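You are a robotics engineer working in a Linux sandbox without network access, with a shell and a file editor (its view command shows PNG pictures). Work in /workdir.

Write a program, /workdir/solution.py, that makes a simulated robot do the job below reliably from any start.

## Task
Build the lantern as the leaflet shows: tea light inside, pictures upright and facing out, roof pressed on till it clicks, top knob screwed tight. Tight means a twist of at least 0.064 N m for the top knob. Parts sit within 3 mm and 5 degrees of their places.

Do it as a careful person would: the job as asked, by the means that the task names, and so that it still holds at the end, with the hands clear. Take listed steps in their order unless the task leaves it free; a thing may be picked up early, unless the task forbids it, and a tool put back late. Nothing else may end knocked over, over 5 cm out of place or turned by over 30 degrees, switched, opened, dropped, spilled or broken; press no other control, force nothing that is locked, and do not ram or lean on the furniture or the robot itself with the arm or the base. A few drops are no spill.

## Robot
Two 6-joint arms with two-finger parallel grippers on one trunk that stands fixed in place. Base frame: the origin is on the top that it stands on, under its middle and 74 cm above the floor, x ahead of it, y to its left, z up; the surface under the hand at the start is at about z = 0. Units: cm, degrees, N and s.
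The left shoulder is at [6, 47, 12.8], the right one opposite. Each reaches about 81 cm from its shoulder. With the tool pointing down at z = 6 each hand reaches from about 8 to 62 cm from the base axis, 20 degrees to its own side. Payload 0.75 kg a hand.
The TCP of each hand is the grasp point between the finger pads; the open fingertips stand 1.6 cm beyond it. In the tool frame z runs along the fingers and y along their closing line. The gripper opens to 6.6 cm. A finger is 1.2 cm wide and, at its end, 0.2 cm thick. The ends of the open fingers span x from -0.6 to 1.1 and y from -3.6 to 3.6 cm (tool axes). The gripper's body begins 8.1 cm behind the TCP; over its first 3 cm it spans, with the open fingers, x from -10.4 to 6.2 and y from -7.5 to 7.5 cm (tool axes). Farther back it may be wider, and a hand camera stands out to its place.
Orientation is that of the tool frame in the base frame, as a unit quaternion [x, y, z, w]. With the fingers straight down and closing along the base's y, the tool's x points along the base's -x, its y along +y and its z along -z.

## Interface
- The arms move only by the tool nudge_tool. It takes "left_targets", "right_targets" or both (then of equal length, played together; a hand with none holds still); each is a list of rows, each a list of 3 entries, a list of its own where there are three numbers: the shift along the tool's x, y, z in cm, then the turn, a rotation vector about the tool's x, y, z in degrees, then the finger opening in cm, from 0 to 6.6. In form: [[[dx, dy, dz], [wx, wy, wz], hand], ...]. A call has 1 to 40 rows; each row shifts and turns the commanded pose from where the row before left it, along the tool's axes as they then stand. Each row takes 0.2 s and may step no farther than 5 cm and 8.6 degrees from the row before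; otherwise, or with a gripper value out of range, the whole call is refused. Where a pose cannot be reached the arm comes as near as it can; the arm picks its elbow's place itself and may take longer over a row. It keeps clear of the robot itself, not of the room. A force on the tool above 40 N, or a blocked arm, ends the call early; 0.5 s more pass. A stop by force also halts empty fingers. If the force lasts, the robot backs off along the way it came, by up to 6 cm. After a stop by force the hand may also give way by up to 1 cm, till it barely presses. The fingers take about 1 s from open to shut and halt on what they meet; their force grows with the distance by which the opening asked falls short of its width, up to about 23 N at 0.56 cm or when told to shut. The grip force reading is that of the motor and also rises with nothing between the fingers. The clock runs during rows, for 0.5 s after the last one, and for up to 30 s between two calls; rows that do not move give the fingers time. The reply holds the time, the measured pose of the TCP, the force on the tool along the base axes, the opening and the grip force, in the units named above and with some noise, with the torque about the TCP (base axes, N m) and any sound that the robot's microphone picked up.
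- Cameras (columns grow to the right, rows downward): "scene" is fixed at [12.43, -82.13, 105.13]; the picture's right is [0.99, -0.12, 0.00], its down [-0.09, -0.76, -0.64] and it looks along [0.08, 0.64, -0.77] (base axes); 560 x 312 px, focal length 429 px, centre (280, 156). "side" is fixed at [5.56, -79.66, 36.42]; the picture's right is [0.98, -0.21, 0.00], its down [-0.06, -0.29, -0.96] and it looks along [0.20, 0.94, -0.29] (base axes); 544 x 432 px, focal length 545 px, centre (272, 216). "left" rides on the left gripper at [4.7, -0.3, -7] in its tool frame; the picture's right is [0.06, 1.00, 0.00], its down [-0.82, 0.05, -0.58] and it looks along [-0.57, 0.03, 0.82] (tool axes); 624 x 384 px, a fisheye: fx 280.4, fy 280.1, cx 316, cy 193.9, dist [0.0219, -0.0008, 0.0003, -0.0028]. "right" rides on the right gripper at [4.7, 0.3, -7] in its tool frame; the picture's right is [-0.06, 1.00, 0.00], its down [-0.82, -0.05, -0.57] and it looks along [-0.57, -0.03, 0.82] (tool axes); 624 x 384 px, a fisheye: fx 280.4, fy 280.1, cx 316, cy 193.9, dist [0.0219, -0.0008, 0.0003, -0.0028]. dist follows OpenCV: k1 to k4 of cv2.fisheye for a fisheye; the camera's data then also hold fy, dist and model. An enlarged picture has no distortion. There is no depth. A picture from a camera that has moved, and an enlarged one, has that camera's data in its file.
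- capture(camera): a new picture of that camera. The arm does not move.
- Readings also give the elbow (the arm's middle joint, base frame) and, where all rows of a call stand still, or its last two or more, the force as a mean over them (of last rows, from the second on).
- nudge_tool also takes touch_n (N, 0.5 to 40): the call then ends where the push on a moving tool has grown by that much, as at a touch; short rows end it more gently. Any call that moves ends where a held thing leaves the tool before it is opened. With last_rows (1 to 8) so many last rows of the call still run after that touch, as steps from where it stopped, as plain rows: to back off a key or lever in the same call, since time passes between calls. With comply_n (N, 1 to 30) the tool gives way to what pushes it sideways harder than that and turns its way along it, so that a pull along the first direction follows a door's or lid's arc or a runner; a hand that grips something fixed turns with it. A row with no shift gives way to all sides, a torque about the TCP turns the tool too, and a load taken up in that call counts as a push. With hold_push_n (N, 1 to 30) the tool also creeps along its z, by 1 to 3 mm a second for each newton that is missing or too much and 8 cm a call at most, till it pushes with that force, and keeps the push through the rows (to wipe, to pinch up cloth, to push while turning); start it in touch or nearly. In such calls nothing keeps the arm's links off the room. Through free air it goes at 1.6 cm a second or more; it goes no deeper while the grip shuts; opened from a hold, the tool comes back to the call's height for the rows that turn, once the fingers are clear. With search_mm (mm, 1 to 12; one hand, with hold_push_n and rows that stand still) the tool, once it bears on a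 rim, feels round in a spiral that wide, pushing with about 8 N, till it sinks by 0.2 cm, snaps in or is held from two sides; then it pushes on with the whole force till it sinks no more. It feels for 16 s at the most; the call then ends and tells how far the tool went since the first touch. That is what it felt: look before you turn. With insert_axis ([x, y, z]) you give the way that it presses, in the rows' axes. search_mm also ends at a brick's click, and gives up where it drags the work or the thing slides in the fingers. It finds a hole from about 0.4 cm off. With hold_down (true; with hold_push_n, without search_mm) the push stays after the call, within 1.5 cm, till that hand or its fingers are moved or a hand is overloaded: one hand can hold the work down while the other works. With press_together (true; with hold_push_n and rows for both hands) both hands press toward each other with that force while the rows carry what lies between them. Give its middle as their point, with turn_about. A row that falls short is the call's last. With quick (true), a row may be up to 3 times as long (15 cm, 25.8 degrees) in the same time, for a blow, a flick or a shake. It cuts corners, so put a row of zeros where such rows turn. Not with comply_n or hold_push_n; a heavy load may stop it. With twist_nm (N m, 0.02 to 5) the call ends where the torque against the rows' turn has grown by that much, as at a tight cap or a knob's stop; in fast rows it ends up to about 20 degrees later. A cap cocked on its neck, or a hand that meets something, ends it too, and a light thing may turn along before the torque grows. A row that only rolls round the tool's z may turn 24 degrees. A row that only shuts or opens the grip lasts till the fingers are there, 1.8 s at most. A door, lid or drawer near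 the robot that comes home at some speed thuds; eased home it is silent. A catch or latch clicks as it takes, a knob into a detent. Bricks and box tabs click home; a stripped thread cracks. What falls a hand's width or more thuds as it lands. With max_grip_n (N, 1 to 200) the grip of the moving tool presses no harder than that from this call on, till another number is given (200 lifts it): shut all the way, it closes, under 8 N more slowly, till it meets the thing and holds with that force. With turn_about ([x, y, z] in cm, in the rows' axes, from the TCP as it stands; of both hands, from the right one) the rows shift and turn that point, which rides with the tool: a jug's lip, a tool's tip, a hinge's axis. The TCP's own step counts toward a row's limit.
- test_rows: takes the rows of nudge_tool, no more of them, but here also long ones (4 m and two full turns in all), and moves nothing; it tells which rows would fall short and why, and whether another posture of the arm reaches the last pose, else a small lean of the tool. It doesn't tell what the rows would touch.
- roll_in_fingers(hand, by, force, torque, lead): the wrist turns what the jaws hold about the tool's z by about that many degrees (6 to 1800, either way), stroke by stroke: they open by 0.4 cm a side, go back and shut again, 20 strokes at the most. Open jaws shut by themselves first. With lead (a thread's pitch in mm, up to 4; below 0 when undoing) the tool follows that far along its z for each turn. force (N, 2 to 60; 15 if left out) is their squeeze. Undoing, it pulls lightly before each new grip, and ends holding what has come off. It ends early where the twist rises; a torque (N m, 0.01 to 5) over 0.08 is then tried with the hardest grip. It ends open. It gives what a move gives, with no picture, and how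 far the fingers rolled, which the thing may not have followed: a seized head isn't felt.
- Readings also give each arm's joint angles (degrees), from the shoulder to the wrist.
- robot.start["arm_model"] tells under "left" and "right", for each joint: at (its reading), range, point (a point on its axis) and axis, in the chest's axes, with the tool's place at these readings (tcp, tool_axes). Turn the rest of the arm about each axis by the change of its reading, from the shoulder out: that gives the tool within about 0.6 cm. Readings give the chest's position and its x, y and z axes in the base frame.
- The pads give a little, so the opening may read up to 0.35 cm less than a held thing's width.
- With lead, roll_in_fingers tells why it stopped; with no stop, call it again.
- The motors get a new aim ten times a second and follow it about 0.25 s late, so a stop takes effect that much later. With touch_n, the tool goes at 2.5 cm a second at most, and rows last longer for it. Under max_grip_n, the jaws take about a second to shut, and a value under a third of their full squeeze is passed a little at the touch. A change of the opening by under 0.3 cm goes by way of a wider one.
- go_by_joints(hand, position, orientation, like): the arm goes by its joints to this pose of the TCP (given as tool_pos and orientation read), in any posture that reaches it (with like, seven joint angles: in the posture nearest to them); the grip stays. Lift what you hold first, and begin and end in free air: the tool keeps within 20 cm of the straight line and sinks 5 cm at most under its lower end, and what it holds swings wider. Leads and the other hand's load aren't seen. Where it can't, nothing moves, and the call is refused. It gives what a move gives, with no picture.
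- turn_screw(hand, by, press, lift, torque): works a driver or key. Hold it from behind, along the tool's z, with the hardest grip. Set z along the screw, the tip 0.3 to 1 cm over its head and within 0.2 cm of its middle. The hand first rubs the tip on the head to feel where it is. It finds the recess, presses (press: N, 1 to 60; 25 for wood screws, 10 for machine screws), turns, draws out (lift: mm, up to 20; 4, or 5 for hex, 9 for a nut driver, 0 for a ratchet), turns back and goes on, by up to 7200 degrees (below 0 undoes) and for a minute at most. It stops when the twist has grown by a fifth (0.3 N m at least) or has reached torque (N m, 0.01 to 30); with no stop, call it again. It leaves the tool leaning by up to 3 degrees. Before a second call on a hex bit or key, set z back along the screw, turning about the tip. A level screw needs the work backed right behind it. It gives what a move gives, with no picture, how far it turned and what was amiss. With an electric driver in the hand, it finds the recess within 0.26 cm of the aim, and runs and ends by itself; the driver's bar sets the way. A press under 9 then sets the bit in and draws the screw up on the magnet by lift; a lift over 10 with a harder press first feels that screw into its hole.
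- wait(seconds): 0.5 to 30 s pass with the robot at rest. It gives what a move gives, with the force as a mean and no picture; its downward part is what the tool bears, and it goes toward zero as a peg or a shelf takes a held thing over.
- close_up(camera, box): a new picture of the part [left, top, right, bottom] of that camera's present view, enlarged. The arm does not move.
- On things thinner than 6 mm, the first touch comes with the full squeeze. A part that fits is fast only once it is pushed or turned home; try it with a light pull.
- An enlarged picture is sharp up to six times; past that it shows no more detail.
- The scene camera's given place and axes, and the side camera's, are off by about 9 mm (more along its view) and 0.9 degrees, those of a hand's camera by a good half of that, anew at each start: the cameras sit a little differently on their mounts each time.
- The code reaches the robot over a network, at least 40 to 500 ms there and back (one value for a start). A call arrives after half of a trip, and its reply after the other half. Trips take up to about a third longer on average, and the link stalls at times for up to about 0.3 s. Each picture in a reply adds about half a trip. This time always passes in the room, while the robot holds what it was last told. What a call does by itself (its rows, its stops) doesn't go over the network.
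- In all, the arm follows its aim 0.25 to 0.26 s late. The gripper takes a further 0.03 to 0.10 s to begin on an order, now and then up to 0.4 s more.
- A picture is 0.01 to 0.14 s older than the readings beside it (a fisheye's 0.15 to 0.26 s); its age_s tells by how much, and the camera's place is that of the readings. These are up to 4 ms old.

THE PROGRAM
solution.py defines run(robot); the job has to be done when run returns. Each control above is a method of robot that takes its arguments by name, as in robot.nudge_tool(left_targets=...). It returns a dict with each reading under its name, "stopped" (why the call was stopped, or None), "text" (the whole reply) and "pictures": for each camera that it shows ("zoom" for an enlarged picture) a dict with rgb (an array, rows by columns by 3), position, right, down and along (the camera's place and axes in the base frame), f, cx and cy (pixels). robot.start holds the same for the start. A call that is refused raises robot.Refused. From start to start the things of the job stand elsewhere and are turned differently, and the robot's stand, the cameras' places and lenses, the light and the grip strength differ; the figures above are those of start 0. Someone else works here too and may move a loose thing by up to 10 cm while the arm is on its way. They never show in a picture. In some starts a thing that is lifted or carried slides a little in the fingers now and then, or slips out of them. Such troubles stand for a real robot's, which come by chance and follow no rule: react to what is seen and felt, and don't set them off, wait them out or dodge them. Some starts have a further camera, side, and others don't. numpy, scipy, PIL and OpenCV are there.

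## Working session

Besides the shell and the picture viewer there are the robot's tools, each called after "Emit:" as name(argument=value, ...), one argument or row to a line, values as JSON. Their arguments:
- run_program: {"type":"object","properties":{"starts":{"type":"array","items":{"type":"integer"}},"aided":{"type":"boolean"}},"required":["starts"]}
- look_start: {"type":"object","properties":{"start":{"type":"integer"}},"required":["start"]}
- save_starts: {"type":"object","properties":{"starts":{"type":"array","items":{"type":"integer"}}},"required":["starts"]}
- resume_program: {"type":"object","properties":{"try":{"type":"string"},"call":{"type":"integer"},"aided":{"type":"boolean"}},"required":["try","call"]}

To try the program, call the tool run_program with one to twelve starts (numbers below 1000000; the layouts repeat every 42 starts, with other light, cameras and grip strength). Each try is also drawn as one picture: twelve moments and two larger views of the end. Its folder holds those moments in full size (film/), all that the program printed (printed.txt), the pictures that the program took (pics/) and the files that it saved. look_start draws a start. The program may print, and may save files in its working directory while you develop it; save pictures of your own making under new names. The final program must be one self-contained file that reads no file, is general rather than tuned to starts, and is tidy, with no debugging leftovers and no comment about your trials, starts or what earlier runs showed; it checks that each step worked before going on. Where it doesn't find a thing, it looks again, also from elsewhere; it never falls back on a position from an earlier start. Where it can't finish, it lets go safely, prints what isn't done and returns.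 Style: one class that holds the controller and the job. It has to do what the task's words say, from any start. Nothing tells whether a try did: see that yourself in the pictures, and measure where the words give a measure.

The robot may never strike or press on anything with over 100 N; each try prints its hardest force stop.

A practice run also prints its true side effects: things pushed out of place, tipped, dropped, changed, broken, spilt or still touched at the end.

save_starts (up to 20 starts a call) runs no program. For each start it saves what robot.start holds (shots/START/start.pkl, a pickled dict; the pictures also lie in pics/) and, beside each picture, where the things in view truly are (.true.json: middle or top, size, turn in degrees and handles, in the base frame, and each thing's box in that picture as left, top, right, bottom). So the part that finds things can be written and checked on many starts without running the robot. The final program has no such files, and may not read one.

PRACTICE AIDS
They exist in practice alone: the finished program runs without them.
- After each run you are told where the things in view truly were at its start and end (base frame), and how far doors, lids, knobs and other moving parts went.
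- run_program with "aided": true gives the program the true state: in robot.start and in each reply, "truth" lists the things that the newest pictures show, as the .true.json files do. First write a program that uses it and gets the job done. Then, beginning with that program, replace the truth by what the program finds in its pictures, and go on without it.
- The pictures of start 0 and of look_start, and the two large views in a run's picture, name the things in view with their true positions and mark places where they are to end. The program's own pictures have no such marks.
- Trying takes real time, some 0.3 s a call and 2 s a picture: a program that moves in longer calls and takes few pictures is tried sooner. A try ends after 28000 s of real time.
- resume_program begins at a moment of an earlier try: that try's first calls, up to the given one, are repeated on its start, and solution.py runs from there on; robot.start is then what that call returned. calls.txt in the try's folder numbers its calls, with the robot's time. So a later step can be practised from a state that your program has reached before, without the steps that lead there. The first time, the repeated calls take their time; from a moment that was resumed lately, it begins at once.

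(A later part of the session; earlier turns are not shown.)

```bash
cd /workdir && cat src/b_core.py
```

```text
# ---------------------------------------------------------------- the controller and the job

JOINTS = [0, 1, 3, 4, 5, 6]
# Standard deviations: joint offsets, sag under load, play in the joints, camera mount.
PLAY = np.array([0.35, 0.5, 0.6, 0.7, 0.7, 0.6]) * DEG
ARM_DOUBT = np.r_[np.array([1.2, 1, 1, 2.5, 1.8, 2.5]) * DEG, [0.8 * DEG] * 6, PLAY, [0.45] * 3, [0.4 * DEG] * 3]
OPEN, SHUT = 6.6, 0.0
# The upward force that a freely sinking hand reads (N), and how a blocked one's grows (N per cm).
DRAG, STIFFNESS = 3.5, 10.0


def doubt(*deviations):
    """Covariance of a pose from its standard deviations in cm and degrees."""
    return np.diag(np.array(deviations) * [1, 1, 1, DEG, DEG, DEG]) ** 2


# A fit farther than this from what the filter expects (squared standard deviations) is not believed.
GATE = 22
# How a thing may slide between the pads, in tool axes at the fingertips.
SLIDE = doubt(0.4, 0.05, 0.5, 1.5, 8, 1.5)
PANEL_SEATS = [turn(z=yaw) @ shift(GROOVE, 0, FLOOR) for yaw in QUARTERS]
ROOF_SEAT, KNOB_SEAT = 9.2, 13.7
# How far the hand sinks for each turn of the knob: ahead of the thread, so that it presses lightly.
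FEED = 0.24
# The fingers widen more on one side: at this lean they pass midway between the posts (degrees).
FINGER_LEAN = 5
# The wrist turns the knob from this far before its middle position to this far past it (degrees).
STROKE = 135
# Twists that count as tight (N m), in a single reading and in a mean: over what is asked, for their noise.
TIGHT_ONCE, TIGHT_MEAN = 0.17, 0.1
# Where the left hand looks from (x, y, z, yaw); the right one mirrors it.
LOOKOUTS = ((14, 14, 25, -20), (26, 16, 22, -95), (28, 26, 23, -145), (16, 28, 26, -15),
            (20, 26, 24, 175), (24, 34, 24, 50), (16, 14, 24, -130), (28, 14, 22, 10))


class LanternBuilder:
    def __init__(self, robot):
        self.robot = robot
        self.cov = np.zeros((0, 0))
        self.things, self.twists = [], []
        self.surveyed = self.clicked = self.tight = False
        self.screwer, self.setbacks = None, 0
        self.arms = [self.add_arm(name) for name in ("left", "right")]
        self.frame = self.add("frame", FRAME)
        self.racks = [self.add("rack", FULL_RACK) for _ in range(2)]
        self.panels = [self.add("panel", PANEL, width=0.3, mouth=POST_TOP - FLOOR) for _ in range(4)]
        self.light = self.add("tea light", LIGHT, width=3.7, mouth=0.7, pinch=[0.35, 1.05], spins=range(0, 360, 15))
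        self.roof = self.add("roof", ROOF, width=2.96, mouth=0.6, pinch=[0.35, 3.0], spins=QUARTERS)
        self.knob = self.add("top knob", KNOB, width=2.58, mouth=1.0, pinch=[0.1, 0.3], spins=range(0, 360, 15))
        self.leaflet = self.add("leaflet", LEAFLET)
        self.body = [Record(model=TRUNK, pose=np.eye(4))] + [
            Record(model=COLUMN, pose=shift(*arm.points[1, :2])) for arm in self.arms]
        self.read(robot.start)
        self.first_cov = self.cov.copy()
        for arm in self.arms:
            side = np.sign(arm.points[1, 1])
            arm.aim, arm.home = arm.read, self.posture(arm, shift(24, side * 38, 28) @ downward(-side * 25))

    # ------------------------------------------------------------ the filter

    def grow(self, deviations):
        size = len(self.cov)
        self.cov = np.pad(self.cov, (0, len(deviations)))
        self.cov[size:, size:] = np.diag(np.square(deviations))
        return slice(size, len(self.cov))

    def add_arm(self, name):
        start = self.robot.start
        data = start["arm_model"][name]
        chest = rigid(start["chest position"], Rotation.from_matrix(np.transpose(start["chest axes"])))
        axes = np.array(data["axis"])[JOINTS] @ chest[:3, :3].T
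        tool = chest @ rigid(data["tcp"], Rotation.from_matrix(np.transpose(data["tool_axes"])))
        view = make_view(start["pictures"][name], np.ones(3, np.float32))
        zero, mount = np.array(data["at"])[JOINTS] * DEG, inv(tool) @ view.pose
        return Record(name=name, zero=zero, angles=zero, limits=np.array(data["range"])[JOINTS].T * DEG,
                      points=apply(chest, np.array(data["point"])[JOINTS]), tool=tool,
                      axes=axes / norm(axes, axis=1, keepdims=True), errors=np.zeros((3, 6)),
                      mount=mount, first_mount=mount, gain=view.gain, index=self.grow(ARM_DOUBT),
                      sense=np.sign(axes[5] @ tool[:3, 2]), grip=OPEN, load=None)

    def add(self, name, part, **facts):
        thing = Record(name=name, model=part, pose=None, holder=None, seat=None, origin=None,
                       index=self.grow(np.ones(6)), **facts)
        self.things.append(thing)
        return thing

    def reset(self):
        """Forgets all that the pictures have shown."""
        self.cov = self.first_cov.copy()
        for arm in self.arms:
            arm.errors, arm.mount = np.zeros((3, 6)), arm.first_mount
        for thing in self.things:
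            thing.pose, thing.evidence = None, 0.0
        for rack in self.racks:
            rack.model = FULL_RACK
        self.refresh()

    def known(self, *without):
        return [t for t in self.things if t.pose is not None and not any(t is w for w in without)]

    def other(self, arm):
        return self.arms[arm is self.arms[0]]

    def slip(self, arm, angles):
        """What the true joint angles have beyond the read ones."""
        offset, sag, play = arm.errors
        return offset + sag * levers(arm, angles) + play

    def refresh(self):
        for arm in self.arms:
            arm.pose, arm.twists, _ = forward(arm, arm.angles + self.slip(arm, arm.angles))
            if arm.load:
                arm.load.pose = arm.pose @ arm.load.in_hand

    def read(self, reply):
        """Takes in a reply's readings; what is known of the play fades as the joints move."""
        for arm in self.arms:
            arm.read = rigid(reply[arm.name + "_tool_pos"], Rotation.from_quat(reply[arm.name + "_orientation"]))
            rough = np.array(reply[arm.name + "_joint angles"])[JOINTS] * DEG
            angles = inverse(arm, arm.read, rough)
            angles = rough if angles is None else angles
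            kept = np.exp(-norm(angles - arm.angles) / (40 * DEG))
            play = slice(arm.index.start + 12, arm.index.start + 18)
            arm.errors[2] *= kept
            self.cov[play] *= kept
            self.cov[:, play] *= kept
            self.cov[play, play] += np.diag((1 - kept ** 2) * PLAY ** 2)
            arm.angles, arm.opening = angles, reply[arm.name + "_opening"]
            arm.push = reply[arm.name + "_wrist_force"][2]
        self.listen(reply)
        self.refresh()

    def listen(self, reply):
        """Keeps track of the roof's catch, which snaps as it takes and pops as it lets go."""
        for sounds in re.findall("heard.*", reply["text"]):
            for sound in re.findall("snap|pop", sounds):
                self.clicked = sound == "snap"

    def adjust(self, step):
        for arm in self.arms:
            arm.errors += step[arm.index][:18].reshape(3, 6)
            arm.mount = arm.mount @ exp(step[arm.index][18:])
        for thing in self.known():
            if thing.holder:
                thing.in_hand = thing.in_hand @ exp(step[thing.index])
            else:
                thing.pose = thing.pose @ exp(step[thing.index])
        self.refresh()

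    def put(self, thing, pose, spread, base=None):
        """Sets a thing's pose anew, with its doubt counted from the base thing's pose if given."""
        thing.pose = pose
        if thing.holder:
            thing.in_hand = inv(thing.holder.pose) @ pose
        link = np.zeros((6, len(self.cov))) if base is None else adjoint(inv(pose)) @ self.motion(base)
        shared = link @ self.cov
        self.cov[thing.index], self.cov[:, thing.index] = shared, shared.T
        self.cov[thing.index, thing.index] = shared @ link.T + spread

    def loosen(self, thing, spread):
        self.cov[thing.index, thing.index] += spread

    def spin(self, thing, yaw):
        """Turns the axes of a symmetric thing about its upright."""
        back = adjoint(turn(z=-yaw))
        thing.pose = thing.pose @ turn(z=yaw)
        self.cov[thing.index] = back @ self.cov[thing.index]
        self.cov[:, thing.index] = self.cov[:, thing.index] @ back.T

    def arm_motion(self, arm, camera=False):
        """How the tool or its camera moves in the base frame with the filter's state."""
        slopes = np.zeros((6, len(self.cov)))
        slopes[:, arm.index] = np.c_[arm.twists, arm.twists * levers(arm, arm.angles), arm.twists,
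                                     adjoint(arm.pose @ arm.mount) * camera]
        return slopes

    def motion(self, thing):
        slopes = self.arm_motion(thing.holder) if thing.holder else np.zeros((6, len(self.cov)))
        if thing.index:
            slopes[:, thing.index] = adjoint(thing.pose)
        return slopes

    # ------------------------------------------------------------ looking

    def look(self, arm, points=None, margin=25):
        """A picture from a hand's camera: all of its view, or enlarged around the points."""
        if points is None:
            reply = self.robot.capture(camera=arm.name)
        else:
            arm.lens.pose = arm.pose @ arm.mount
            pixels = np.clip(project(arm.lens, points), 0, arm.lens.size)
            far = norm(points.mean(0) - arm.lens.pose[:3, 3])
            half = np.clip(max(np.ptp(pixels, axis=0).max() / 2 + margin, 2000 / far), 55, 170)
            middle = np.clip((pixels.min(0) + pixels.max(0)) / 2, half, arm.lens.size - half)
            frame = [int(v) for v in np.r_[middle - half, middle + half]]
            reply = self.robot.close_up(camera=arm.name, box=frame)
        self.listen(reply)
        view = make_view(reply["pictures"][arm.name if points is None else "zoom"], arm.gain)
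        view.arm, view.pose, arm.gain = arm, arm.pose @ arm.mount, view.gain
        if points is None:
            arm.lens = Record(focal=view.focal, centre=view.centre, fisheye=view.fisheye, size=view.size)
        return view

    def scenery(self, view, thing):
        """All that may hide the thing or lie behind it."""
        masks = [Record(model=MASKS[side], pose=arm.pose @ shift(y=side * arm.opening / 2))
                 for arm in self.arms for side in (1, -1)]
        masks.append(Record(model=HAND_MASK, pose=self.other(view.arm).pose))
        return self.known(thing) + self.body + masks

    def match(self, view, thing, least=0.5, wider=None, others=None):
        """Fits the thing to the view and updates the filter if enough of its edges are found.

        wider is a doubt that the thing is granted on top where it then fits much better.
        """
        arm = view.arm

        def relative():
            view.pose = arm.pose @ arm.mount
            return inv(view.pose) @ (thing.pose if thing.index else arm.pose)

        def likely_fit(prior):
            twist, left, support = fit(view, thing.model, thing.pose, others, prior)
            return twist, left, support * (twist @ np.linalg.solve(prior, twist) < GATE)

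        seen = relative()
        slopes = adjoint(inv(thing.pose)) @ (self.motion(thing) - self.arm_motion(arm, camera=True))
        grain = norm(seen[:3, 3]) / min(view.focal[0], 900)
        noise = doubt(*[0.005 + 0.25 * grain] * 3, *[0.05 + 1.5 * grain] * 3)
        prior = slopes @ self.cov @ slopes.T + noise
        others = self.scenery(view, thing) if others is None else others
        twist, left, support = likely_fit(prior)
        if wider is not None and support < 0.85:
            second = likely_fit(prior + wider)
            if second[2] > max(support + 0.12, 0.6):
                self.loosen(thing, wider)
                (twist, left, support), prior = second, prior + wider
        if support < least:
            return False
        gain = self.cov @ slopes.T @ inv(prior)
        goal = seen @ exp((prior - noise) @ np.linalg.solve(prior, twist))
        for _ in range(3):
            self.adjust(gain @ log(inv(relative()) @ goal))
        relative()
        self.cov -= gain @ (prior - left) @ gain.T
        self.cov = (self.cov + self.cov.T) / 2
        return True

    def match_fingers(self, view):
        """Finds where the camera sits from the outline of its own fingers."""
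        arm = view.arm
        part = model(*[((FINGER + [0, arm.opening / 2, 0]) * [1, side, 1], BLACK) for side in (1, -1)])
        ends = part.points[:, 2] > -2
        part.points, part.runs, part.front, part.back = (
            values[ends] for values in (part.points, part.runs, part.front, part.back))
        return self.match(view, Record(name="fingers", model=part, pose=arm.pose, holder=arm, index=None), 0.6, others=[])

    def in_sight(self, view, thing, points):
        """Which of a thing's points nothing else hides in the view."""
        sights = points - view.pose[:3, 3]
        far = norm(sights, axis=1)
        return cast(self.scenery(view, thing), view.pose[:3, 3], sights / far[:, None])[0] > far

    def discover(self, view, thing, least):
        """Spots a thing that stands on the bench and confirms it by its edges."""
        for score, pose in spot([view], thing.model):
            shown = self.in_sight(view, thing, apply(pose, thing.model.probes[0][1] * [1, 1, 0])).mean()
            if min(score, shown - 0.15) >= least and norm((pose - view.pose)[:3, 3]) < 55:
                self.put(thing, pose, doubt(1.5, 1.5, 0.02, 0.1, 0.1, 7 if len(thing.model.yaws) > 1 else 0.1))
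                if self.match(view, thing, 0.6):
                    return True
                thing.pose = None
        return False

    def read_picture(self, view, panel):
        """Looks closely at the panel's near face, if it shows, for more than smooth shading.

        The evidence adds up over the views, and the model is turned so that the picture faces +x.
        """
        eye = apply(inv(panel.pose), view.pose[:3, 3]) - [0, 0, 5]
        if abs(eye[0]) < 0.15 * norm(eye) or self.in_sight(view, panel, apply(panel.pose, FACE)).mean() < 0.7:
            return
        view = self.look(view.arm, apply(panel.pose, PANEL.corners))
        found = self.match(view, panel, 0.6)
        points = apply(panel.pose, FACE)
        shades = lookup(view.tones[..., 0], project(view, points), np.nan)
        clear = self.in_sight(view, panel, points) & np.isfinite(shades)
        if found and clear.mean() > 0.65:
            _, y, z = FACE[clear].T
            smooth = np.c_[np.ones_like(y), y, z, y * z, z * z]
            detail = shades[clear] - smooth @ np.linalg.lstsq(smooth, shades[clear], rcond=None)[0]
            contrast = np.percentile(abs(detail), 85)
            panel.evidence += np.sign(eye[0]) * np.clip((contrast - 0.08) / 0.04, -1, 1)
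            if panel.evidence < 0:
                panel.evidence *= -1
                self.spin(panel, 180)

    def take_stock(self, arm):
        """Looks from where the hand is: refines what is known and searches for the rest."""
        view = self.look(arm)
        if not arm.load:
            self.match_fingers(view)
        if self.frame.pose is None:
            view.framed = self.discover(view, self.frame, 0.3)
        else:
            view.framed = self.match(view, self.frame, 0.55)
        for rack in self.racks:
            if rack.pose is not None:
                self.match(view, rack, 0.55)
        for rack, panels in zip(self.racks, (self.panels[:2], self.panels[2:])):
            if rack.pose is None and self.discover(view, rack, 0.4):
                rack.model = RACK
                for panel, slot in zip(panels, SLOTS):
                    self.put(panel, rack.pose @ slot, doubt(0.05, 0.5, 0.03, 0.2, 1, 0.3), rack)
        for panel in self.panels:
            if panel.pose is not None and panel.seat is None and self.match(view, panel, 0.55):
                if not self.surveyed and panel.evidence < 1.8:
                    self.read_picture(view, panel)
        for thing, least in ((self.roof, 0.45), (self.knob, 0.55), (self.light, 0.6)):
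            if thing.pose is None:
                self.discover(view, thing, least)
        return view

    # ------------------------------------------------------------ moving

    def posture(self, arm, pose, seed=None):
        """Read joint angles that truly put the tool at the pose, or None if out of range."""
        if seed is None:
            wrist = apply(pose, np.array([0, 0, -20.0])) - arm.points[1]
            ahead = arm.points[4] - arm.points[1]
            swing = np.angle(complex(*wrist[:2]) / complex(*ahead[:2])) * arm.axes[0, 2]
            if norm(wrist) > 60.2:
                return None
            seed = np.r_[arm.zero[0] + swing, np.array([10, 80, 0, 80, 0]) * DEG]
            facing = inv(forward(arm, seed)[0]) @ pose
            seed[5] = arm.sense * np.arctan2(facing[1, 0] - facing[0, 1], facing[0, 0] + facing[1, 1])
        angles = inverse(arm, pose, seed)
        if angles is None:
            return None
        angles = angles - self.slip(arm, angles - self.slip(arm, angles))
        angles[5] = (angles[5] + np.pi) % (2 * np.pi) - np.pi
        return angles

    def strain(self, arm, angles):
        """A posture's cost: nought when at ease, growing toward the limits, infinite beyond."""
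        if angles is None:
            return np.inf
        low, high = arm.limits / DEG
        low[2:5], high[3] = (26, -100, 12), 100
        room = np.minimum(angles / DEG - low, high - angles / DEG) - 4
        if room.min() < 0:
            return np.inf
        return (np.maximum(0, 1 - room / [10, 10, 25, 40, 15, 15]) ** 2) @ [1, 1, 4, 1, 1, 1]

    def balls(self, arm, angles, opening):
        """Spheres that cover the hand and the forearm in a posture."""
        pose, _, joints = forward(arm, angles + self.slip(arm, angles))
        finger = FINGER_BALLS + [0, opening / 2, 0, 0]
        balls = np.r_[finger, finger * [1, -1, 1, 1], HAND_BALLS]
        forearm = np.linspace(joints[4], joints[2], 6)[1:]
        return pose, np.r_[np.c_[apply(pose, balls[:, :3]), balls[:, 3]], np.c_[forearm, [4.5] * 5]]

    def gap(self, balls, *without):
        """Least distance from the spheres to the things and the robot's fixed parts."""
        things = [thing for thing in self.known(*without) if not thing.holder]
        return min((distance(thing, balls[:, :3]) - balls[:, 3]).min() for thing in things + self.body)

    @staticmethod
    def apart(balls, others):
        return (norm(balls[:, None, :3] - others[:, :3], axis=2) - balls[:, 3:] - others[:, 3]).min()

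    def send(self, arm, aims, stride=2.5, rest=1):
        """Leads the arm's aim through read poses in straight pieces."""
        rows, ends, aim = [], [], arm.aim
        for goal in aims:
            step = log(inv(aim) @ goal)
            for left in range(int(max(norm(step[:3]) / stride, norm(step[3:]) / (7 * DEG))) + 1, 0, -1):
                step = log(inv(aim) @ goal) / left
                aim = aim @ exp(step)
                rows.append([step[:3].tolist(), (step[3:] / DEG).tolist(), arm.grip])
                ends.append(aim)
        rows += [[[0, 0, 0], [0, 0, 0], arm.grip]] * rest
        ends += [aim] * rest
        for first in range(0, len(rows), 40):
            reply = self.robot.nudge_tool(**{arm.name + "_targets": rows[first:first + 40]})
            self.read(reply)
            arm.aim = ends[:first + 40][-1]
            halted = reply["stopped"] or "out of reach" in reply["text"] or norm((arm.aim - arm.read)[:3, 3]) > 3.5
            if halted:
                arm.aim = arm.read
            if arm.load and arm.grip == SHUT and not self.holds(arm, arm.load):
                lost = self.drop(arm)
                self.forget(lost)
                raise RuntimeError(f"the {lost.name} left the fingers")
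            if halted:
                raise RuntimeError(f"the {arm.name} arm was stopped")
        return reply

    @staticmethod
    def holds(arm, thing):
        return max(thing.width - 0.6, 0.11) < arm.opening < thing.width + 0.3

    def drop(self, arm):
        thing = arm.load
        arm.load = thing.holder = None
        return thing

    def forget(self, thing):
        """Gives up what was known of a thing's place; a panel is expected where it was taken."""
        if thing.model is PANEL:
            self.put(thing, thing.origin, doubt(0.3, 0.7, 0.1, 1, 2, 1))
        else:
            thing.origin, thing.pose, thing.seat = thing.pose, None, None

    def move(self, arm, pose):
        """Goes straight to a pose nearby, allowing for how far the arm now trails its aim."""
        angles = self.posture(arm, pose, arm.angles)
        if angles is None:
            raise RuntimeError(f"the {arm.name} arm can't reach")
        return self.send(arm, [forward(arm, angles)[0] @ inv(arm.read) @ arm.aim])

    def clearance(self, arm, angles):
        """How far the arm and its load keep from the bench and all on it, and from the other arm."""
        partner = self.other(arm)
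        pose, balls = self.balls(arm, angles, arm.opening)
        if arm.load:
            corners = apply(pose @ arm.load.in_hand, arm.load.model.corners)
            balls = np.r_[np.c_[corners, np.zeros(len(corners))], balls]
        return (min(self.gap(balls), (balls[:, 2] - balls[:, 3]).min()),
                self.apart(balls, self.balls(partner, partner.angles, partner.opening)[1]))

    def route(self, arm, angles):
        """The lowest arc through the joints to a posture that keeps clear, and what room it has to spare."""
        shares = np.linspace(0, 1, int(np.abs(angles - arm.angles).max() / (5 * DEG)) + 6)
        best = None
        for lift in (0, 5, 10, 16, 24, 34):
            arc = np.outer(np.sin(np.pi * shares) ** 0.7, [0, -lift, 0, 0, 0.6 * lift, 0]) * DEG
            path = np.clip(arm.angles + np.outer(shares, angles - arm.angles) + arc, *(arm.limits + [[0.03], [-0.03]]))
            gaps, aparts = np.transpose([self.clearance(arm, step) for step in path])
            spare = min((gaps - np.interp(shares, (0, 0.3, 0.7, 1), np.minimum(3, (gaps[0], 3, 3, gaps[-1])))).min(),
                        (aparts - np.interp(shares, (0, 0.3, 0.7, 1), (min(4, aparts[0]), 4, 4, 3))).min())
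            if best is None or spare > best[1] + 0.2:
                best = path[1:], spare
            if spare > -0.4:
                break
        return best

    def travel(self, arm, angles):
        """Goes to a posture through free air; the other arm makes way if it has to."""
        if angles is None:
            raise RuntimeError(f"the {arm.name} arm can't reach")
        path, spare = self.route(arm, angles)
        partner = self.other(arm)
        if spare < -0.4 and not partner.load and angles is not arm.home:
            self.park(partner)
            path, spare = self.route(arm, angles)
        self.send(arm, [shift(z=0.3) @ forward(arm, step)[0] for step in path], stride=3.5, rest=2)

    def park(self, arm):
        if np.abs(arm.angles - arm.home).max() > 8 * DEG:
            self.travel(arm, arm.home)

    def set_grip(self, arm, opening):
        arm.grip = opening
        self.send(arm, [], rest=3)

    @staticmethod
    def offset(arm, anchor, target):
        """Twist from the target to the anchor, a pose that rides with the tool."""
        return log(inv(target) @ arm.pose @ anchor)

    def steer(self, arm, anchor, target, rise, gain=0.6):
        """One step up or down that also brings the anchor nearer to the target's upright."""
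        offset = self.offset(arm, anchor, target)
        aim = offset * (1 - gain)
        aim[2] = offset[2] + rise
        self.move(arm, target @ exp(aim) @ inv(anchor))

    def lower(self, arm, anchor, target, goal, step, force=12):
        """Steers the anchor down to a height over the target; False if that force is met before."""
        missing, height = 0.0, self.offset(arm, anchor, target)[2]
        while height > goal + 0.05:
            fall = np.clip(0.6 * (height - goal), 0.2, step)
            self.steer(arm, anchor, target, -fall, 0.6 if missing < 0.15 else 0.2)
            before, height = height, self.offset(arm, anchor, target)[2]
            missing = 0 if before - height > 0.6 * fall else missing + fall - before + height
            if missing > 0.25 and arm.push > force:
                return False
        return True

    def ease(self, arm):
        """Takes the push off the hand without lifting it."""
        if arm.push > DRAG + 1:
            self.send(arm, [shift(z=(arm.push - DRAG) / STIFFNESS) @ arm.aim])
```

```bash
cd /workdir && head -c 29000 src/c_job.py
```

```text
    # ------------------------------------------------------------ planning

    def effort(self, arm, poses, opening, *touched):
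        """Cost of taking the hand through the poses: strained postures and want of clearance."""
        cost, angles = 0.0, None
        for pose in poses:
            angles = self.posture(arm, pose, angles)
            cost += self.strain(arm, angles)
            if cost == np.inf:
                break
            cost += 5 * max(0, 0.8 - self.gap(self.balls(arm, angles, opening)[1], *touched)) ** 2
        return cost

    def vantage(self, arm, target, poses, facing=None):
        """A posture from which the arm sees the target, clear of the other hand at its poses.

        A panel, whose face looks along facing, is best seen aslant and steeply, against the bench.
        """
        worker = self.other(arm)
        busy = [self.balls(worker, self.posture(worker, pose), 3)[1] for pose in poses]
        everywhere = np.concatenate(busy)
        choices, steep = [], 28 if facing is None else 40
        for yaw, far, pitch, lean in product(range(0, 360, 15), (22, 25, 29, 34, 40), (18, 28, 40), (10, 25, 40)):
            sight = (turn(z=yaw) @ turn(y=pitch))[:3, 0]
            slant = 0 if facing is None else abs(turn(z=yaw)[:3, 0] @ facing) - 0.72
            choices.append((far / 6 + abs(pitch - steep) / 12 + abs(55 - lean - pitch) / 40 + 12 * slant ** 2,
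                            shift(*(target - far * sight)) @ downward(yaw, lean) @ shift(*-arm.mount[:3, 3])))
        best = np.inf, None
        for cost, pose in sorted(choices, key=lambda choice: choice[0]):
            if cost > best[0]:
                break
            eye = apply(pose, arm.mount[:3, 3])
            sights = np.c_[np.linspace(eye, target, 8)[:-2], np.linspace(1, 2.5, 6)]
            hand = np.c_[apply(pose, HAND_BALLS[:, :3]), HAND_BALLS[:, 3]]
            if self.apart(hand, everywhere) < 3 or self.apart(sights, busy[0]) < 0 or self.gap(sights[:4]) < 0:
                continue
            angles = self.posture(arm, pose)
            cost += self.strain(arm, angles)
            if cost < best[0]:
                balls = self.balls(arm, angles, OPEN)[1]
                if min(self.gap(balls), self.apart(balls, everywhere)) > 3:
                    best = cost, angles
        return best[1]

    def panel_plan(self):
        """(panel, arm, grip, seat) for the panel to be set next, out of the easiest sharing of all."""
        panels = [panel for panel in self.panels if panel.seat is None]
        seats = [seat for seat in PANEL_SEATS if not any(panel.seat is seat for panel in self.panels)]
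        table = {}
        for arm, side, lean in product(self.arms, (-90, 90), (0, 8, 16, 24, 32)):
            grip = shift(0, -np.sign(side) * 1.0, PANEL_HEIGHT - 1.5) @ downward(side, lean) @ shift(*-PINCH)
            takes = [self.effort(arm, [shift(z=z) @ panel.pose @ grip for z in (4, 0)], 2, *self.panels)
                     for panel in panels]
            gives = [self.effort(arm, [self.frame.pose @ shift(z=9.5) @ seat @ grip], 0.3) for seat in seats]
            for (i, take), (j, give) in product(enumerate(takes), enumerate(gives)):
                cost = 0.4 * take + give + (lean / 20) ** 2 + 1
                if (i, j) not in table or cost < table[i, j][0]:
                    table[i, j] = min(cost, 1e3), arm, grip
        order = min(permutations(range(len(seats))), key=lambda o: sum(table[pair][0] for pair in enumerate(o)))
        i, j = min(enumerate(order), key=lambda pair: table[pair][0])
        return panels[i], *table[i, j][1:], seats[j]

    def loose_plan(self, thing, places, hover, touched, leans):
        """The easiest way to bring a thing from the bench to one of the places."""
        best = Record(cost=np.inf)
        for arm, lean in product(self.arms, leans):
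            grip = self.top_grip(thing, lean)
            give, place = min((self.effort(arm, [shift(z=z) @ place @ grip for z in (hover, 0)], thing.width,
                                           thing, *touched) + (lean / 18) ** 2, i) for i, place in enumerate(places))
            if give < best.cost:
                take, yaw = self.easiest_take(arm, thing, thing.pose, grip)
                if take + give < best.cost:
                    best = Record(cost=take + give, arm=arm, grip=grip, yaw=yaw, place=place)
        return best

    @staticmethod
    def top_grip(thing, lean):
        along, height = thing.pinch
        return shift(z=height + abs(lean) / 100) @ downward(0, lean) @ shift(-along, 0, -PINCH[2])

    def easiest_take(self, arm, thing, pose, grip):
        """(cost, yaw) of the best turn of the grip about a thing that stands at the pose."""
        return min((self.effort(arm, [shift(z=z) @ pose @ turn(z=yaw) @ grip for z in (6, 0)],
                                thing.width + 2.2, thing), yaw) for yaw in thing.spins)

    def free_spot(self, thing):
        """The clear place on the bench where both hands get at the thing most easily."""
        def cost(place):
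            room = self.gap(np.array([[*place[:2, 3], 1, thing.model.radius]]), thing)
            if room < 2:
                return np.inf
            takes = [self.easiest_take(arm, thing, place, self.top_grip(thing, 0))[0] for arm in self.arms]
            return sum(takes) - 0.2 * min(room, 6) + 0.01 * norm((place - thing.pose)[:2, 3])

        return min((shift(*point) for point in box(range(8, 38, 3), range(-9, 10, 3), [0])), key=cost)

    @staticmethod
    def hover(thing, seat):
        """Height over its seat at which a carried thing clears the lantern."""
        return max(thing.mouth, POST_TOP - seat[2, 3]) + 2.5

    def lantern(self):
        return [self.frame] + [thing for thing in self.things if thing.seat is not None]

    # ------------------------------------------------------------ finding

    def lookouts(self):
        return [(arm, shift(x, side * y, z) @ downward(side * yaw, -5))
                for x, y, z, yaw in LOOKOUTS for arm, side in zip(self.arms, (1, -1))]

    def look_out(self, arm, pose):
        angles = self.posture(arm, pose)
        arm.grip = OPEN
        self.travel(arm, angles)
        return self.take_stock(arm)

    def look_at(self, place, arms, yaws=range(0, 360, 45)):
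        """Takes stock from the easiest pose that shows the place between the fingers, if any is in reach."""
        ways = list(product(arms, [place @ turn(z=yaw) @ shift(-11, 0, 22) @ downward(0, 5) for yaw in yaws]))
        costs = [self.effort(arm, [pose], OPEN) + norm(pose[:3, 3] - arm.points[1]) / 100 for arm, pose in ways]
        return self.look_out(*ways[np.argmin(costs)]) if min(costs) < np.inf else None

    def survey(self):
        """Looks over the bench from both hands till the frame, the racks and the pictures are made out."""
        self.reset()
        lookouts = self.lookouts()[0:8:2] + self.lookouts()[1:8:2]
        shots = [(self.look_out(arm, pose), arm.angles)
                 for arm, pose in lookouts[self.setbacks:] + lookouts[:self.setbacks]]
        for view, angles in shots:
            view.pose = forward(view.arm, angles + self.slip(view.arm, angles))[0] @ view.arm.mount
        for _, place in spot([view for view, _ in shots], LEAFLET)[:1]:
            self.put(self.leaflet, place, doubt(1, 1, 0.02, 0.1, 0.1, 2))
        for thing in [self.frame] + self.racks:
            self.find(thing)
        for arm in self.arms:
            views = (self.look_at(self.frame.pose, [arm], yaws) for yaws in (QUARTERS, range(45, 360, 90)))
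            if not any(view and view.framed for view in views):
                raise RuntimeError(f"the {arm.name} hand does not see the frame where it should be")
        for slant, panel in product((0, 25, -25), self.panels):
            if panel.evidence < 0.8:
                self.look_at(panel.pose, self.arms, (slant, slant + 180))
        if min(panel.evidence for panel in self.panels) < 0.8:
            raise RuntimeError("the panels' pictures can't be made out")
        self.surveyed = True

    def find(self, thing):
        """Searches for a thing: where it was last, where the scene camera shows its colours, then all over."""
        if thing.pose is None and thing.origin is not None:
            self.look_at(shift(*thing.origin[:2, 3]), self.arms)
        if thing.pose is None:
            scene = make_view(self.robot.capture(camera="scene")["pictures"]["scene"], np.ones(3, np.float32))
            for _, place in spot([scene], thing.model)[:2]:
                if thing.pose is None:
                    self.look_at(place, self.arms)
        for arm, pose in self.lookouts()[::-1]:
            if thing.pose is None:
                self.look_out(arm, pose)
        if thing.pose is None:
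            raise RuntimeError(f"the {thing.name} can't be found")

    # ------------------------------------------------------------ handling

    def grasp(self, arm, thing, grip):
        """Takes the thing with the tool at grip (in the thing's axes), looking on the way down."""
        arm.grip = min(thing.width + 2.2, OPEN)
        self.park(self.other(arm))
        self.travel(arm, self.posture(arm, shift(z=6) @ thing.pose @ grip))
        for height in (3.5, 1.5, 0):
            thing.origin = thing.pose
            view = self.look(arm, apply(thing.pose, thing.model.corners))
            self.loosen(thing, doubt(0.1, 0.1, 0, 0, 0, 0.5))
            if not self.match(view, thing, 0.45, doubt(1, 1, 0, 0, 0, 8)):
                self.forget(thing)
                raise RuntimeError(f"the {thing.name} is not where it was")
            for rack in self.racks:
                self.match(view, rack)
            self.lower(arm, inv(grip), thing.pose, height, 2)
        self.set_grip(arm, SHUT)
        if not self.holds(arm, thing):
            self.set_grip(arm, thing.width + 2.2)
            self.forget(thing)
            raise RuntimeError(f"the fingers missed the {thing.name}")
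        arm.load, thing.holder, thing.origin = thing, arm, thing.pose
        held = inv(arm.pose) @ thing.pose
        self.put(thing, arm.pose @ shift(y=-held[1, 3]) @ held, doubt(0.1, 0.1, 0.1, 1.5, 1.5, 1.5))
        self.lift(arm, 11 if self.over_lantern(arm) else 5)

    def over_lantern(self, arm):
        return self.frame.pose is not None and norm((arm.pose - self.frame.pose)[:2, 3]) < 7

    def lift(self, arm, height):
        start = arm.pose
        upright = shift(*start[:3, 3])
        for rise in (1.0, height - 1.0):
            self.steer(arm, inv(start) @ upright, upright, rise)

    def release(self, arm, room):
        """Opens the fingers by so much and leaves the thing where it was held."""
        self.ease(arm)
        pose, thing = arm.load.pose, self.drop(arm)
        self.put(thing, pose, doubt(0.15, 0.15, 0.2, 1.5, 1.5, 1.5), self.frame)
        self.set_grip(arm, thing.width + room)

    def set_down(self, arm, place):
        """Stands the held thing at a place on the bench or in a rack."""
        thing = arm.load
        self.travel(arm, self.posture(arm, shift(z=4) @ place @ inv(thing.in_hand)))
        view = self.look(arm, apply(thing.pose, thing.model.corners), 80)
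        for rack in self.racks:
            self.match(view, rack)
        self.match(view, thing, wider=self.slide(thing))
        self.lower(arm, thing.in_hand, place, 2.2, 1)
        self.lower(arm, thing.in_hand, place, -1, 0.3, 8)
        self.release(arm, 2)
        self.put(thing, place, doubt(0.5, 0.5, 0.02, 0.1, 0.1, 3))
        self.lift(arm, 6)

    def fetch(self, thing, seats, leans):
        """Takes a loose thing in a hand that reaches one of its seats, by way of the other if need be."""
        def plan():
            return self.loose_plan(thing, [self.frame.pose @ seat for seat in seats],
                                   self.hover(thing, seats[0]), self.lantern(), leans)

        def take(way):
            self.spin(thing, way.yaw)
            self.grasp(way.arm, thing, way.grip)

        self.find(thing)
        direct = plan()
        if direct.cost > 2.6:
            place = self.free_spot(thing)
            places = [place @ turn(z=yaw) for yaw in range(0, 360, 30)]
            relay = self.loose_plan(thing, places, 4, [], (0, 10, -10, 20, -20, 30, -30))
            if relay.cost + 1 < direct.cost:
                take(relay)
                self.set_down(relay.arm, places[relay.place])
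                direct = plan()
        if direct.cost == np.inf:
            raise RuntimeError(f"the {thing.name} is out of reach")
        take(direct)
        thing.goal = seats[direct.place]

    @staticmethod
    def slide(thing):
        """How far the thing may have moved by itself: between the fingers, or when let go."""
        if not thing.holder:
            return doubt(0.3, 0.3, 0.3, 3, 3, 3)
        link = adjoint(inv(thing.in_hand) @ shift(*PINCH))
        return link @ SLIDE @ link.T

    def watch(self, arm, thing):
        """Measures the thing and the lantern from both hands; False if neither finds the thing."""
        self.loosen(thing, doubt(0.02, 0.02, 0.02, 0.2, 0.2, 0.2))
        self.loosen(self.frame, doubt(0.01, 0.01, 0, 0, 0, 0.05))
        lantern = apply(self.frame.pose, LANTERN)
        seen = framed = False
        for camera, part in ((arm, np.zeros((1, 3))), (self.other(arm), thing.model.corners)):
            view = self.look(camera, np.r_[lantern, apply(thing.pose, part)], 10)
            framed |= self.match(view, self.frame, wider=doubt(0.2, 0.2, 0.1, 1, 1, 2))
            if thing is self.knob:
                framed |= self.match(view, self.roof)
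            settled = seen and thing is self.light
            seen |= self.match(view, thing, wider=None if settled else self.slide(thing))
        if not framed:
            for camera in self.arms:
                self.loosen(camera, np.diag(ARM_DOUBT / 3) ** 2)
            raise RuntimeError("the frame can't be seen in its place")
        return seen

    def carry(self, thing, rolls=(0,)):
        """Brings the held thing over its seat and the other hand's camera to where it sees both."""
        arm, watcher = thing.holder, self.other(thing.holder)
        target = self.frame.pose @ thing.goal
        poses = [target @ shift(z=z) @ inv(thing.in_hand) @ turn(z=roll)
                 for roll in rolls for z in (self.hover(thing, thing.goal), thing.mouth, 0)]
        self.travel(arm, self.posture(arm, poses[0]))
        watcher.grip = OPEN
        self.travel(watcher, self.vantage(watcher, apply(target, np.array([0, 0, thing.mouth])), poses,
                                          target[:3, 0] if thing.model is PANEL else None))
        self.watch(arm, thing)
        return arm

    def line_up(self, arm, seat):
        """Holds the thing just over the mouth of its seat, until a new look agrees."""
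        thing = arm.load
        for _ in range(5):
            self.lower(arm, thing.in_hand, self.frame.pose @ seat, thing.mouth + 0.9, 2)
            seen = self.watch(arm, thing)
            offset = self.offset(arm, thing.in_hand, self.frame.pose @ seat)
            if not seen:
                self.loosen(thing, self.slide(thing))
            elif norm(offset[:2]) < 0.35 and norm(offset[3:]) < 2.5 * DEG:
                return
            self.steer(arm, thing.in_hand, self.frame.pose @ seat, thing.mouth + 1.5 - offset[2], 0.9)

    def enter(self, arm, depth, force):
        """Lets the held thing down till it is seen so deep in its seat or clicks, lifting it where it catches."""
        thing, self.clicked = arm.load, False
        for attempt in range(12):
            trial = thing.goal @ turn(z=137 * attempt) @ shift(0.03 * attempt ** 0.5) @ turn(z=-137 * attempt)
            self.line_up(arm, trial)
            sunk = self.lower(arm, thing.in_hand, self.frame.pose @ trial, thing.mouth - depth, 0.3, force)
            if thing is self.roof and self.clicked:
                return
            if sunk and self.watch(arm, thing):
                offset = self.offset(arm, thing.in_hand, self.frame.pose @ thing.goal)
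                if offset[2] < thing.mouth - depth / 2 and norm(offset[:2]) < 0.4:
                    return
            self.steer(arm, thing.in_hand, self.frame.pose @ trial, 1.6, 0)
        self.set_down(arm, thing.origin)
        raise RuntimeError(f"the {thing.name} does not go in")

    def leave(self, arm, room, rise):
        """Lets go of the thing in its seat, draws the hand up and checks that the thing has stayed."""
        thing = arm.load

        def expect_seated():
            self.put(thing, self.frame.pose @ thing.goal, doubt(0.08, 0.08, 0.06, 0.4, 0.4, 0.4), self.frame)

        self.release(arm, room)
        self.lift(arm, rise)
        for _ in range(2):
            expect_seated()
            seen = self.watch(arm, thing)
            offset = log(inv(self.frame.pose @ thing.goal) @ thing.pose)
            if seen and norm(offset[:3]) < 0.6 and norm(offset[3:5]) < 5 * DEG:
                thing.seat = thing.goal
                expect_seated()
                return
        if not seen:
            self.forget(thing)
        raise RuntimeError(f"the {thing.name} has not stayed in its seat")

    def roll(self, arm, angle, sink=0.0):
        """Turns the wrist about the fingers, or about what they hold."""
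        pivot = shift(*arm.load.in_hand[:2, 3]) if arm.load else np.eye(4)
        aim = shift(z=-sink) @ arm.aim @ pivot
        return self.send(arm, [aim @ turn(z=share * angle) @ inv(pivot) for share in (0.5, 1)])

    def screw(self, arm, angle):
        """Turns the knob on by the angle and notes the twist against it.

        The hand sinks with the thread, since a pull on the knob would undo the roof's catch.
        """
        reply = self.roll(arm, angle, FEED * angle / 360)
        self.twists.append(-arm.read[:3, 2] @ reply[arm.name + "_wrist_torque"])

    def catch_thread(self, arm):
        """Turns the held knob on the stud, centred and lightly pressed; True once it has sunk into the thread."""
        knob = self.knob
        self.line_up(arm, knob.goal)
        seat = self.roof.pose @ inv(self.roof.seat) @ knob.goal
        self.lower(arm, knob.in_hand, seat, 0.9, 0.25, 8)
        for yaw in range(30, 2 * STROKE + 1, 30):
            self.screw(arm, 30)
            loose = self.thread_left() > 0.85
            if loose or arm.push < DRAG:
                self.steer(arm, knob.in_hand, seat @ turn(z=-yaw), -0.15 * (arm.push < 10), 0.5 * loose)
        if self.watch(arm, knob) and self.thread_left() < 0.88:
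            return True
        self.roll(arm, -2 * STROKE, -0.3)
        self.steer(arm, knob.in_hand, seat, 1.6, 0)
        return False

    def stroke(self, arm):
        """Turns the knob as far as the wrist goes; True if a high twist ends that early."""
        self.set_grip(arm, SHUT)
        brisk, stiff = 30 if self.thread_left() > 0.45 else 8, False
        while self.clicked and not stiff and self.holds(arm, self.knob):
            room = STROKE - arm.sense * arm.angles[5] / DEG
            if room < 3:
                break
            self.screw(arm, min(room, 1.5 if self.recent_twists()[-3:].max() > 0.055 else brisk))
            twists = self.recent_twists()
            stiff = twists[-1] > TIGHT_ONCE or twists.mean() > TIGHT_MEAN
        self.set_grip(arm, 4)
        return stiff

    def wind_back(self, arm):
        """Turns the open fingers back round the knob, measuring it on the way."""
        for share in (0.5, 1):
            self.roll(arm, share * (-STROKE - arm.sense * arm.angles[5] / DEG), -0.4)
            self.loosen(self.knob, doubt(0, 0, 0.1, 0, 0, 0))
            if not self.watch(arm, self.knob):
                self.forget(self.knob)
                raise RuntimeError("the top knob has come off")

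    def recent_twists(self):
        """What the last twists have had beyond the wrist's own friction."""
        return np.array(self.twists[-10:]) - np.median(self.twists)

    def thread_left(self):
        return (inv(self.roof.pose) @ self.knob.pose)[2, 3] - (KNOB_SEAT - ROOF_SEAT)

    def over_roof(self, arm, along, spacing):
        """(anchor, target) that put the fingers upright on the roof's middle, at the nearest yaw in that spacing."""
        facing = inv(self.roof.pose) @ arm.pose
        yaw = spacing * round(np.arctan2(-facing[0, 1], facing[1, 1]) / DEG / spacing)
        return shift(along, 0, PINCH[2]) @ inv(downward(yaw)), self.roof.pose

    def press_roof(self, arm):
        """Presses the roof home again, with the fingertips on both sides of its boss."""
        anchor, target = self.over_roof(arm, PINCH[0], 90)
        self.steer(arm, anchor, target, 1.2, 1)
        self.watch(arm, self.knob)
        self.lower(arm, anchor, target, 3.1, 1)
        for _ in range(12):
            if not self.clicked:
                self.send(arm, [shift(z=-0.25) @ arm.aim])
        self.lift(arm, 5)

    def back_off(self, arm):
        """Draws the hand straight up, clear of whatever it was at, and has a look."""
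        if not arm.load and arm.grip == SHUT:
            self.set_grip(arm, min(arm.opening + 1.4, OPEN))
        for _ in range(6):
            if self.clearance(arm, arm.angles)[0] < 2.5 or arm.pose[2, 3] < 10:
                self.lift(arm, 2)
        if not arm.load:
            self.take_stock(arm)

    # ------------------------------------------------------------ the job

    def set_light(self):
        if not self.light.holder:
            self.fetch(self.light, [shift(z=FLOOR) @ turn(z=yaw) for yaw in QUARTERS], [FINGER_LEAN])
        arm = self.carry(self.light)
        self.enter(arm, 0.4, 8)
        self.lower(arm, self.light.in_hand, self.frame.pose @ self.light.goal, 0, 0.3, 7)
        self.leave(arm, 2, 11)

    def set_panel(self):
        panel = next((panel for panel in self.panels if panel.holder), None)
        if panel is None:
            panel, arm, grip, panel.goal = self.panel_plan()
            self.grasp(arm, panel, grip)
        arm = self.carry(panel)
        self.enter(arm, 0.6, 10)
        self.lower(arm, panel.in_hand, self.frame.pose @ panel.goal, 0.1, 0.8, 13)
        if self.offset(arm, panel.in_hand, self.frame.pose @ panel.goal)[2] > 1.3:
            raise RuntimeError("the panel sticks in its grooves")
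        self.leave(arm, 1.4, 5)

    def set_roof(self):
        if not self.roof.holder:
            self.fetch(self.roof, [shift(z=ROOF_SEAT) @ turn(z=yaw) for yaw in QUARTERS], (0, -10, 10, -20, 20))
        arm = self.carry(self.roof)
        self.enter(arm, 3, 20)
        self.leave(arm, 1.6, 6)

    def set_knob(self):
        """Stands the knob on the roof's stud and gives it its first turn."""
        knob = self.knob
        if not knob.holder:
            self.fetch(knob, [shift(z=KNOB_SEAT) @ turn(z=yaw) for yaw in QUARTERS], [0])
        angles = self.posture(knob.holder, self.frame.pose @ knob.goal @ inv(knob.in_hand))
        if angles is not None:
            knob.goal = knob.goal @ turn(z=knob.holder.sense * angles[5] / DEG + STROKE)
        arm = self.screwer = self.carry(knob, range(0, 2 * STROKE + 1, 45))
        if not any(self.catch_thread(arm) for _ in range(3)):
            raise RuntimeError("the top knob does not catch the thread")
        pose = knob.pose
        self.put(self.drop(arm), pose, doubt(0.1, 0.1, 0.15, 1, 1, 0.1), self.roof)
        knob.seat = knob.goal
        self.set_grip(arm, 4)

    def tighten(self):
        """Screws the knob down stroke by stroke, till it is felt to be tight and seen to be home."""
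        arm, stiff = self.screwer, 0
        for _ in range(20):
            if not self.clicked:
                self.press_roof(arm)
            self.wind_back(arm)
            self.tight = stiff > 0 and self.thread_left() < (0.27 if stiff == 1 else 0.36)
            if self.tight and self.clicked:
                self.lift(arm, 6)
                return
            if stiff > 2:
                break
            if stiff:
                self.twists += [np.median(self.twists)] * 10
            anchor, target = self.over_roof(arm, 0, 1)
            while self.offset(arm, anchor, target)[2] < 5.7:
                self.steer(arm, anchor, target, 0.5)
            self.lower(arm, anchor, target, 5.2, 0.6)
            stiff = stiff + 1 if self.stroke(arm) else 0
        raise RuntimeError("the top knob does not screw home")

    def steps_left(self):
        return [(name, step) for name, step, done in (
            ("survey", self.survey, self.surveyed),
            ("tea light", self.set_light, self.light.seat is not None),
            *[("panel", self.set_panel, panel.seat is not None) for panel in self.panels],
            ("roof", self.set_roof, self.roof.seat is not None),
            ("top knob", self.set_knob, self.knob.seat is not None),
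            ("tightening", self.tighten, self.tight and self.clicked)) if not done]

    def attempt(self, step, *arguments):
        try:
            step(*arguments)
        except (RuntimeError, self.robot.Refused) as trouble:
            print("Setback:", trouble)
            return False
        return True

    def build(self):
        while self.steps_left() and self.setbacks < 8:
            if not self.attempt(self.steps_left()[0][1]):
                self.setbacks += 1
                for arm in self.arms:
                    self.attempt(self.back_off, arm)
        for arm in self.arms:
            if arm.load:
                self.attempt(self.set_down, arm, arm.load.origin)
            self.attempt(self.park, arm)
        left = [name for name, _ in self.steps_left()]
        print("Not done: " + ", ".join(left) if left else "The lantern is built.")


def run(robot):
    LanternBuilder(robot).build()
```

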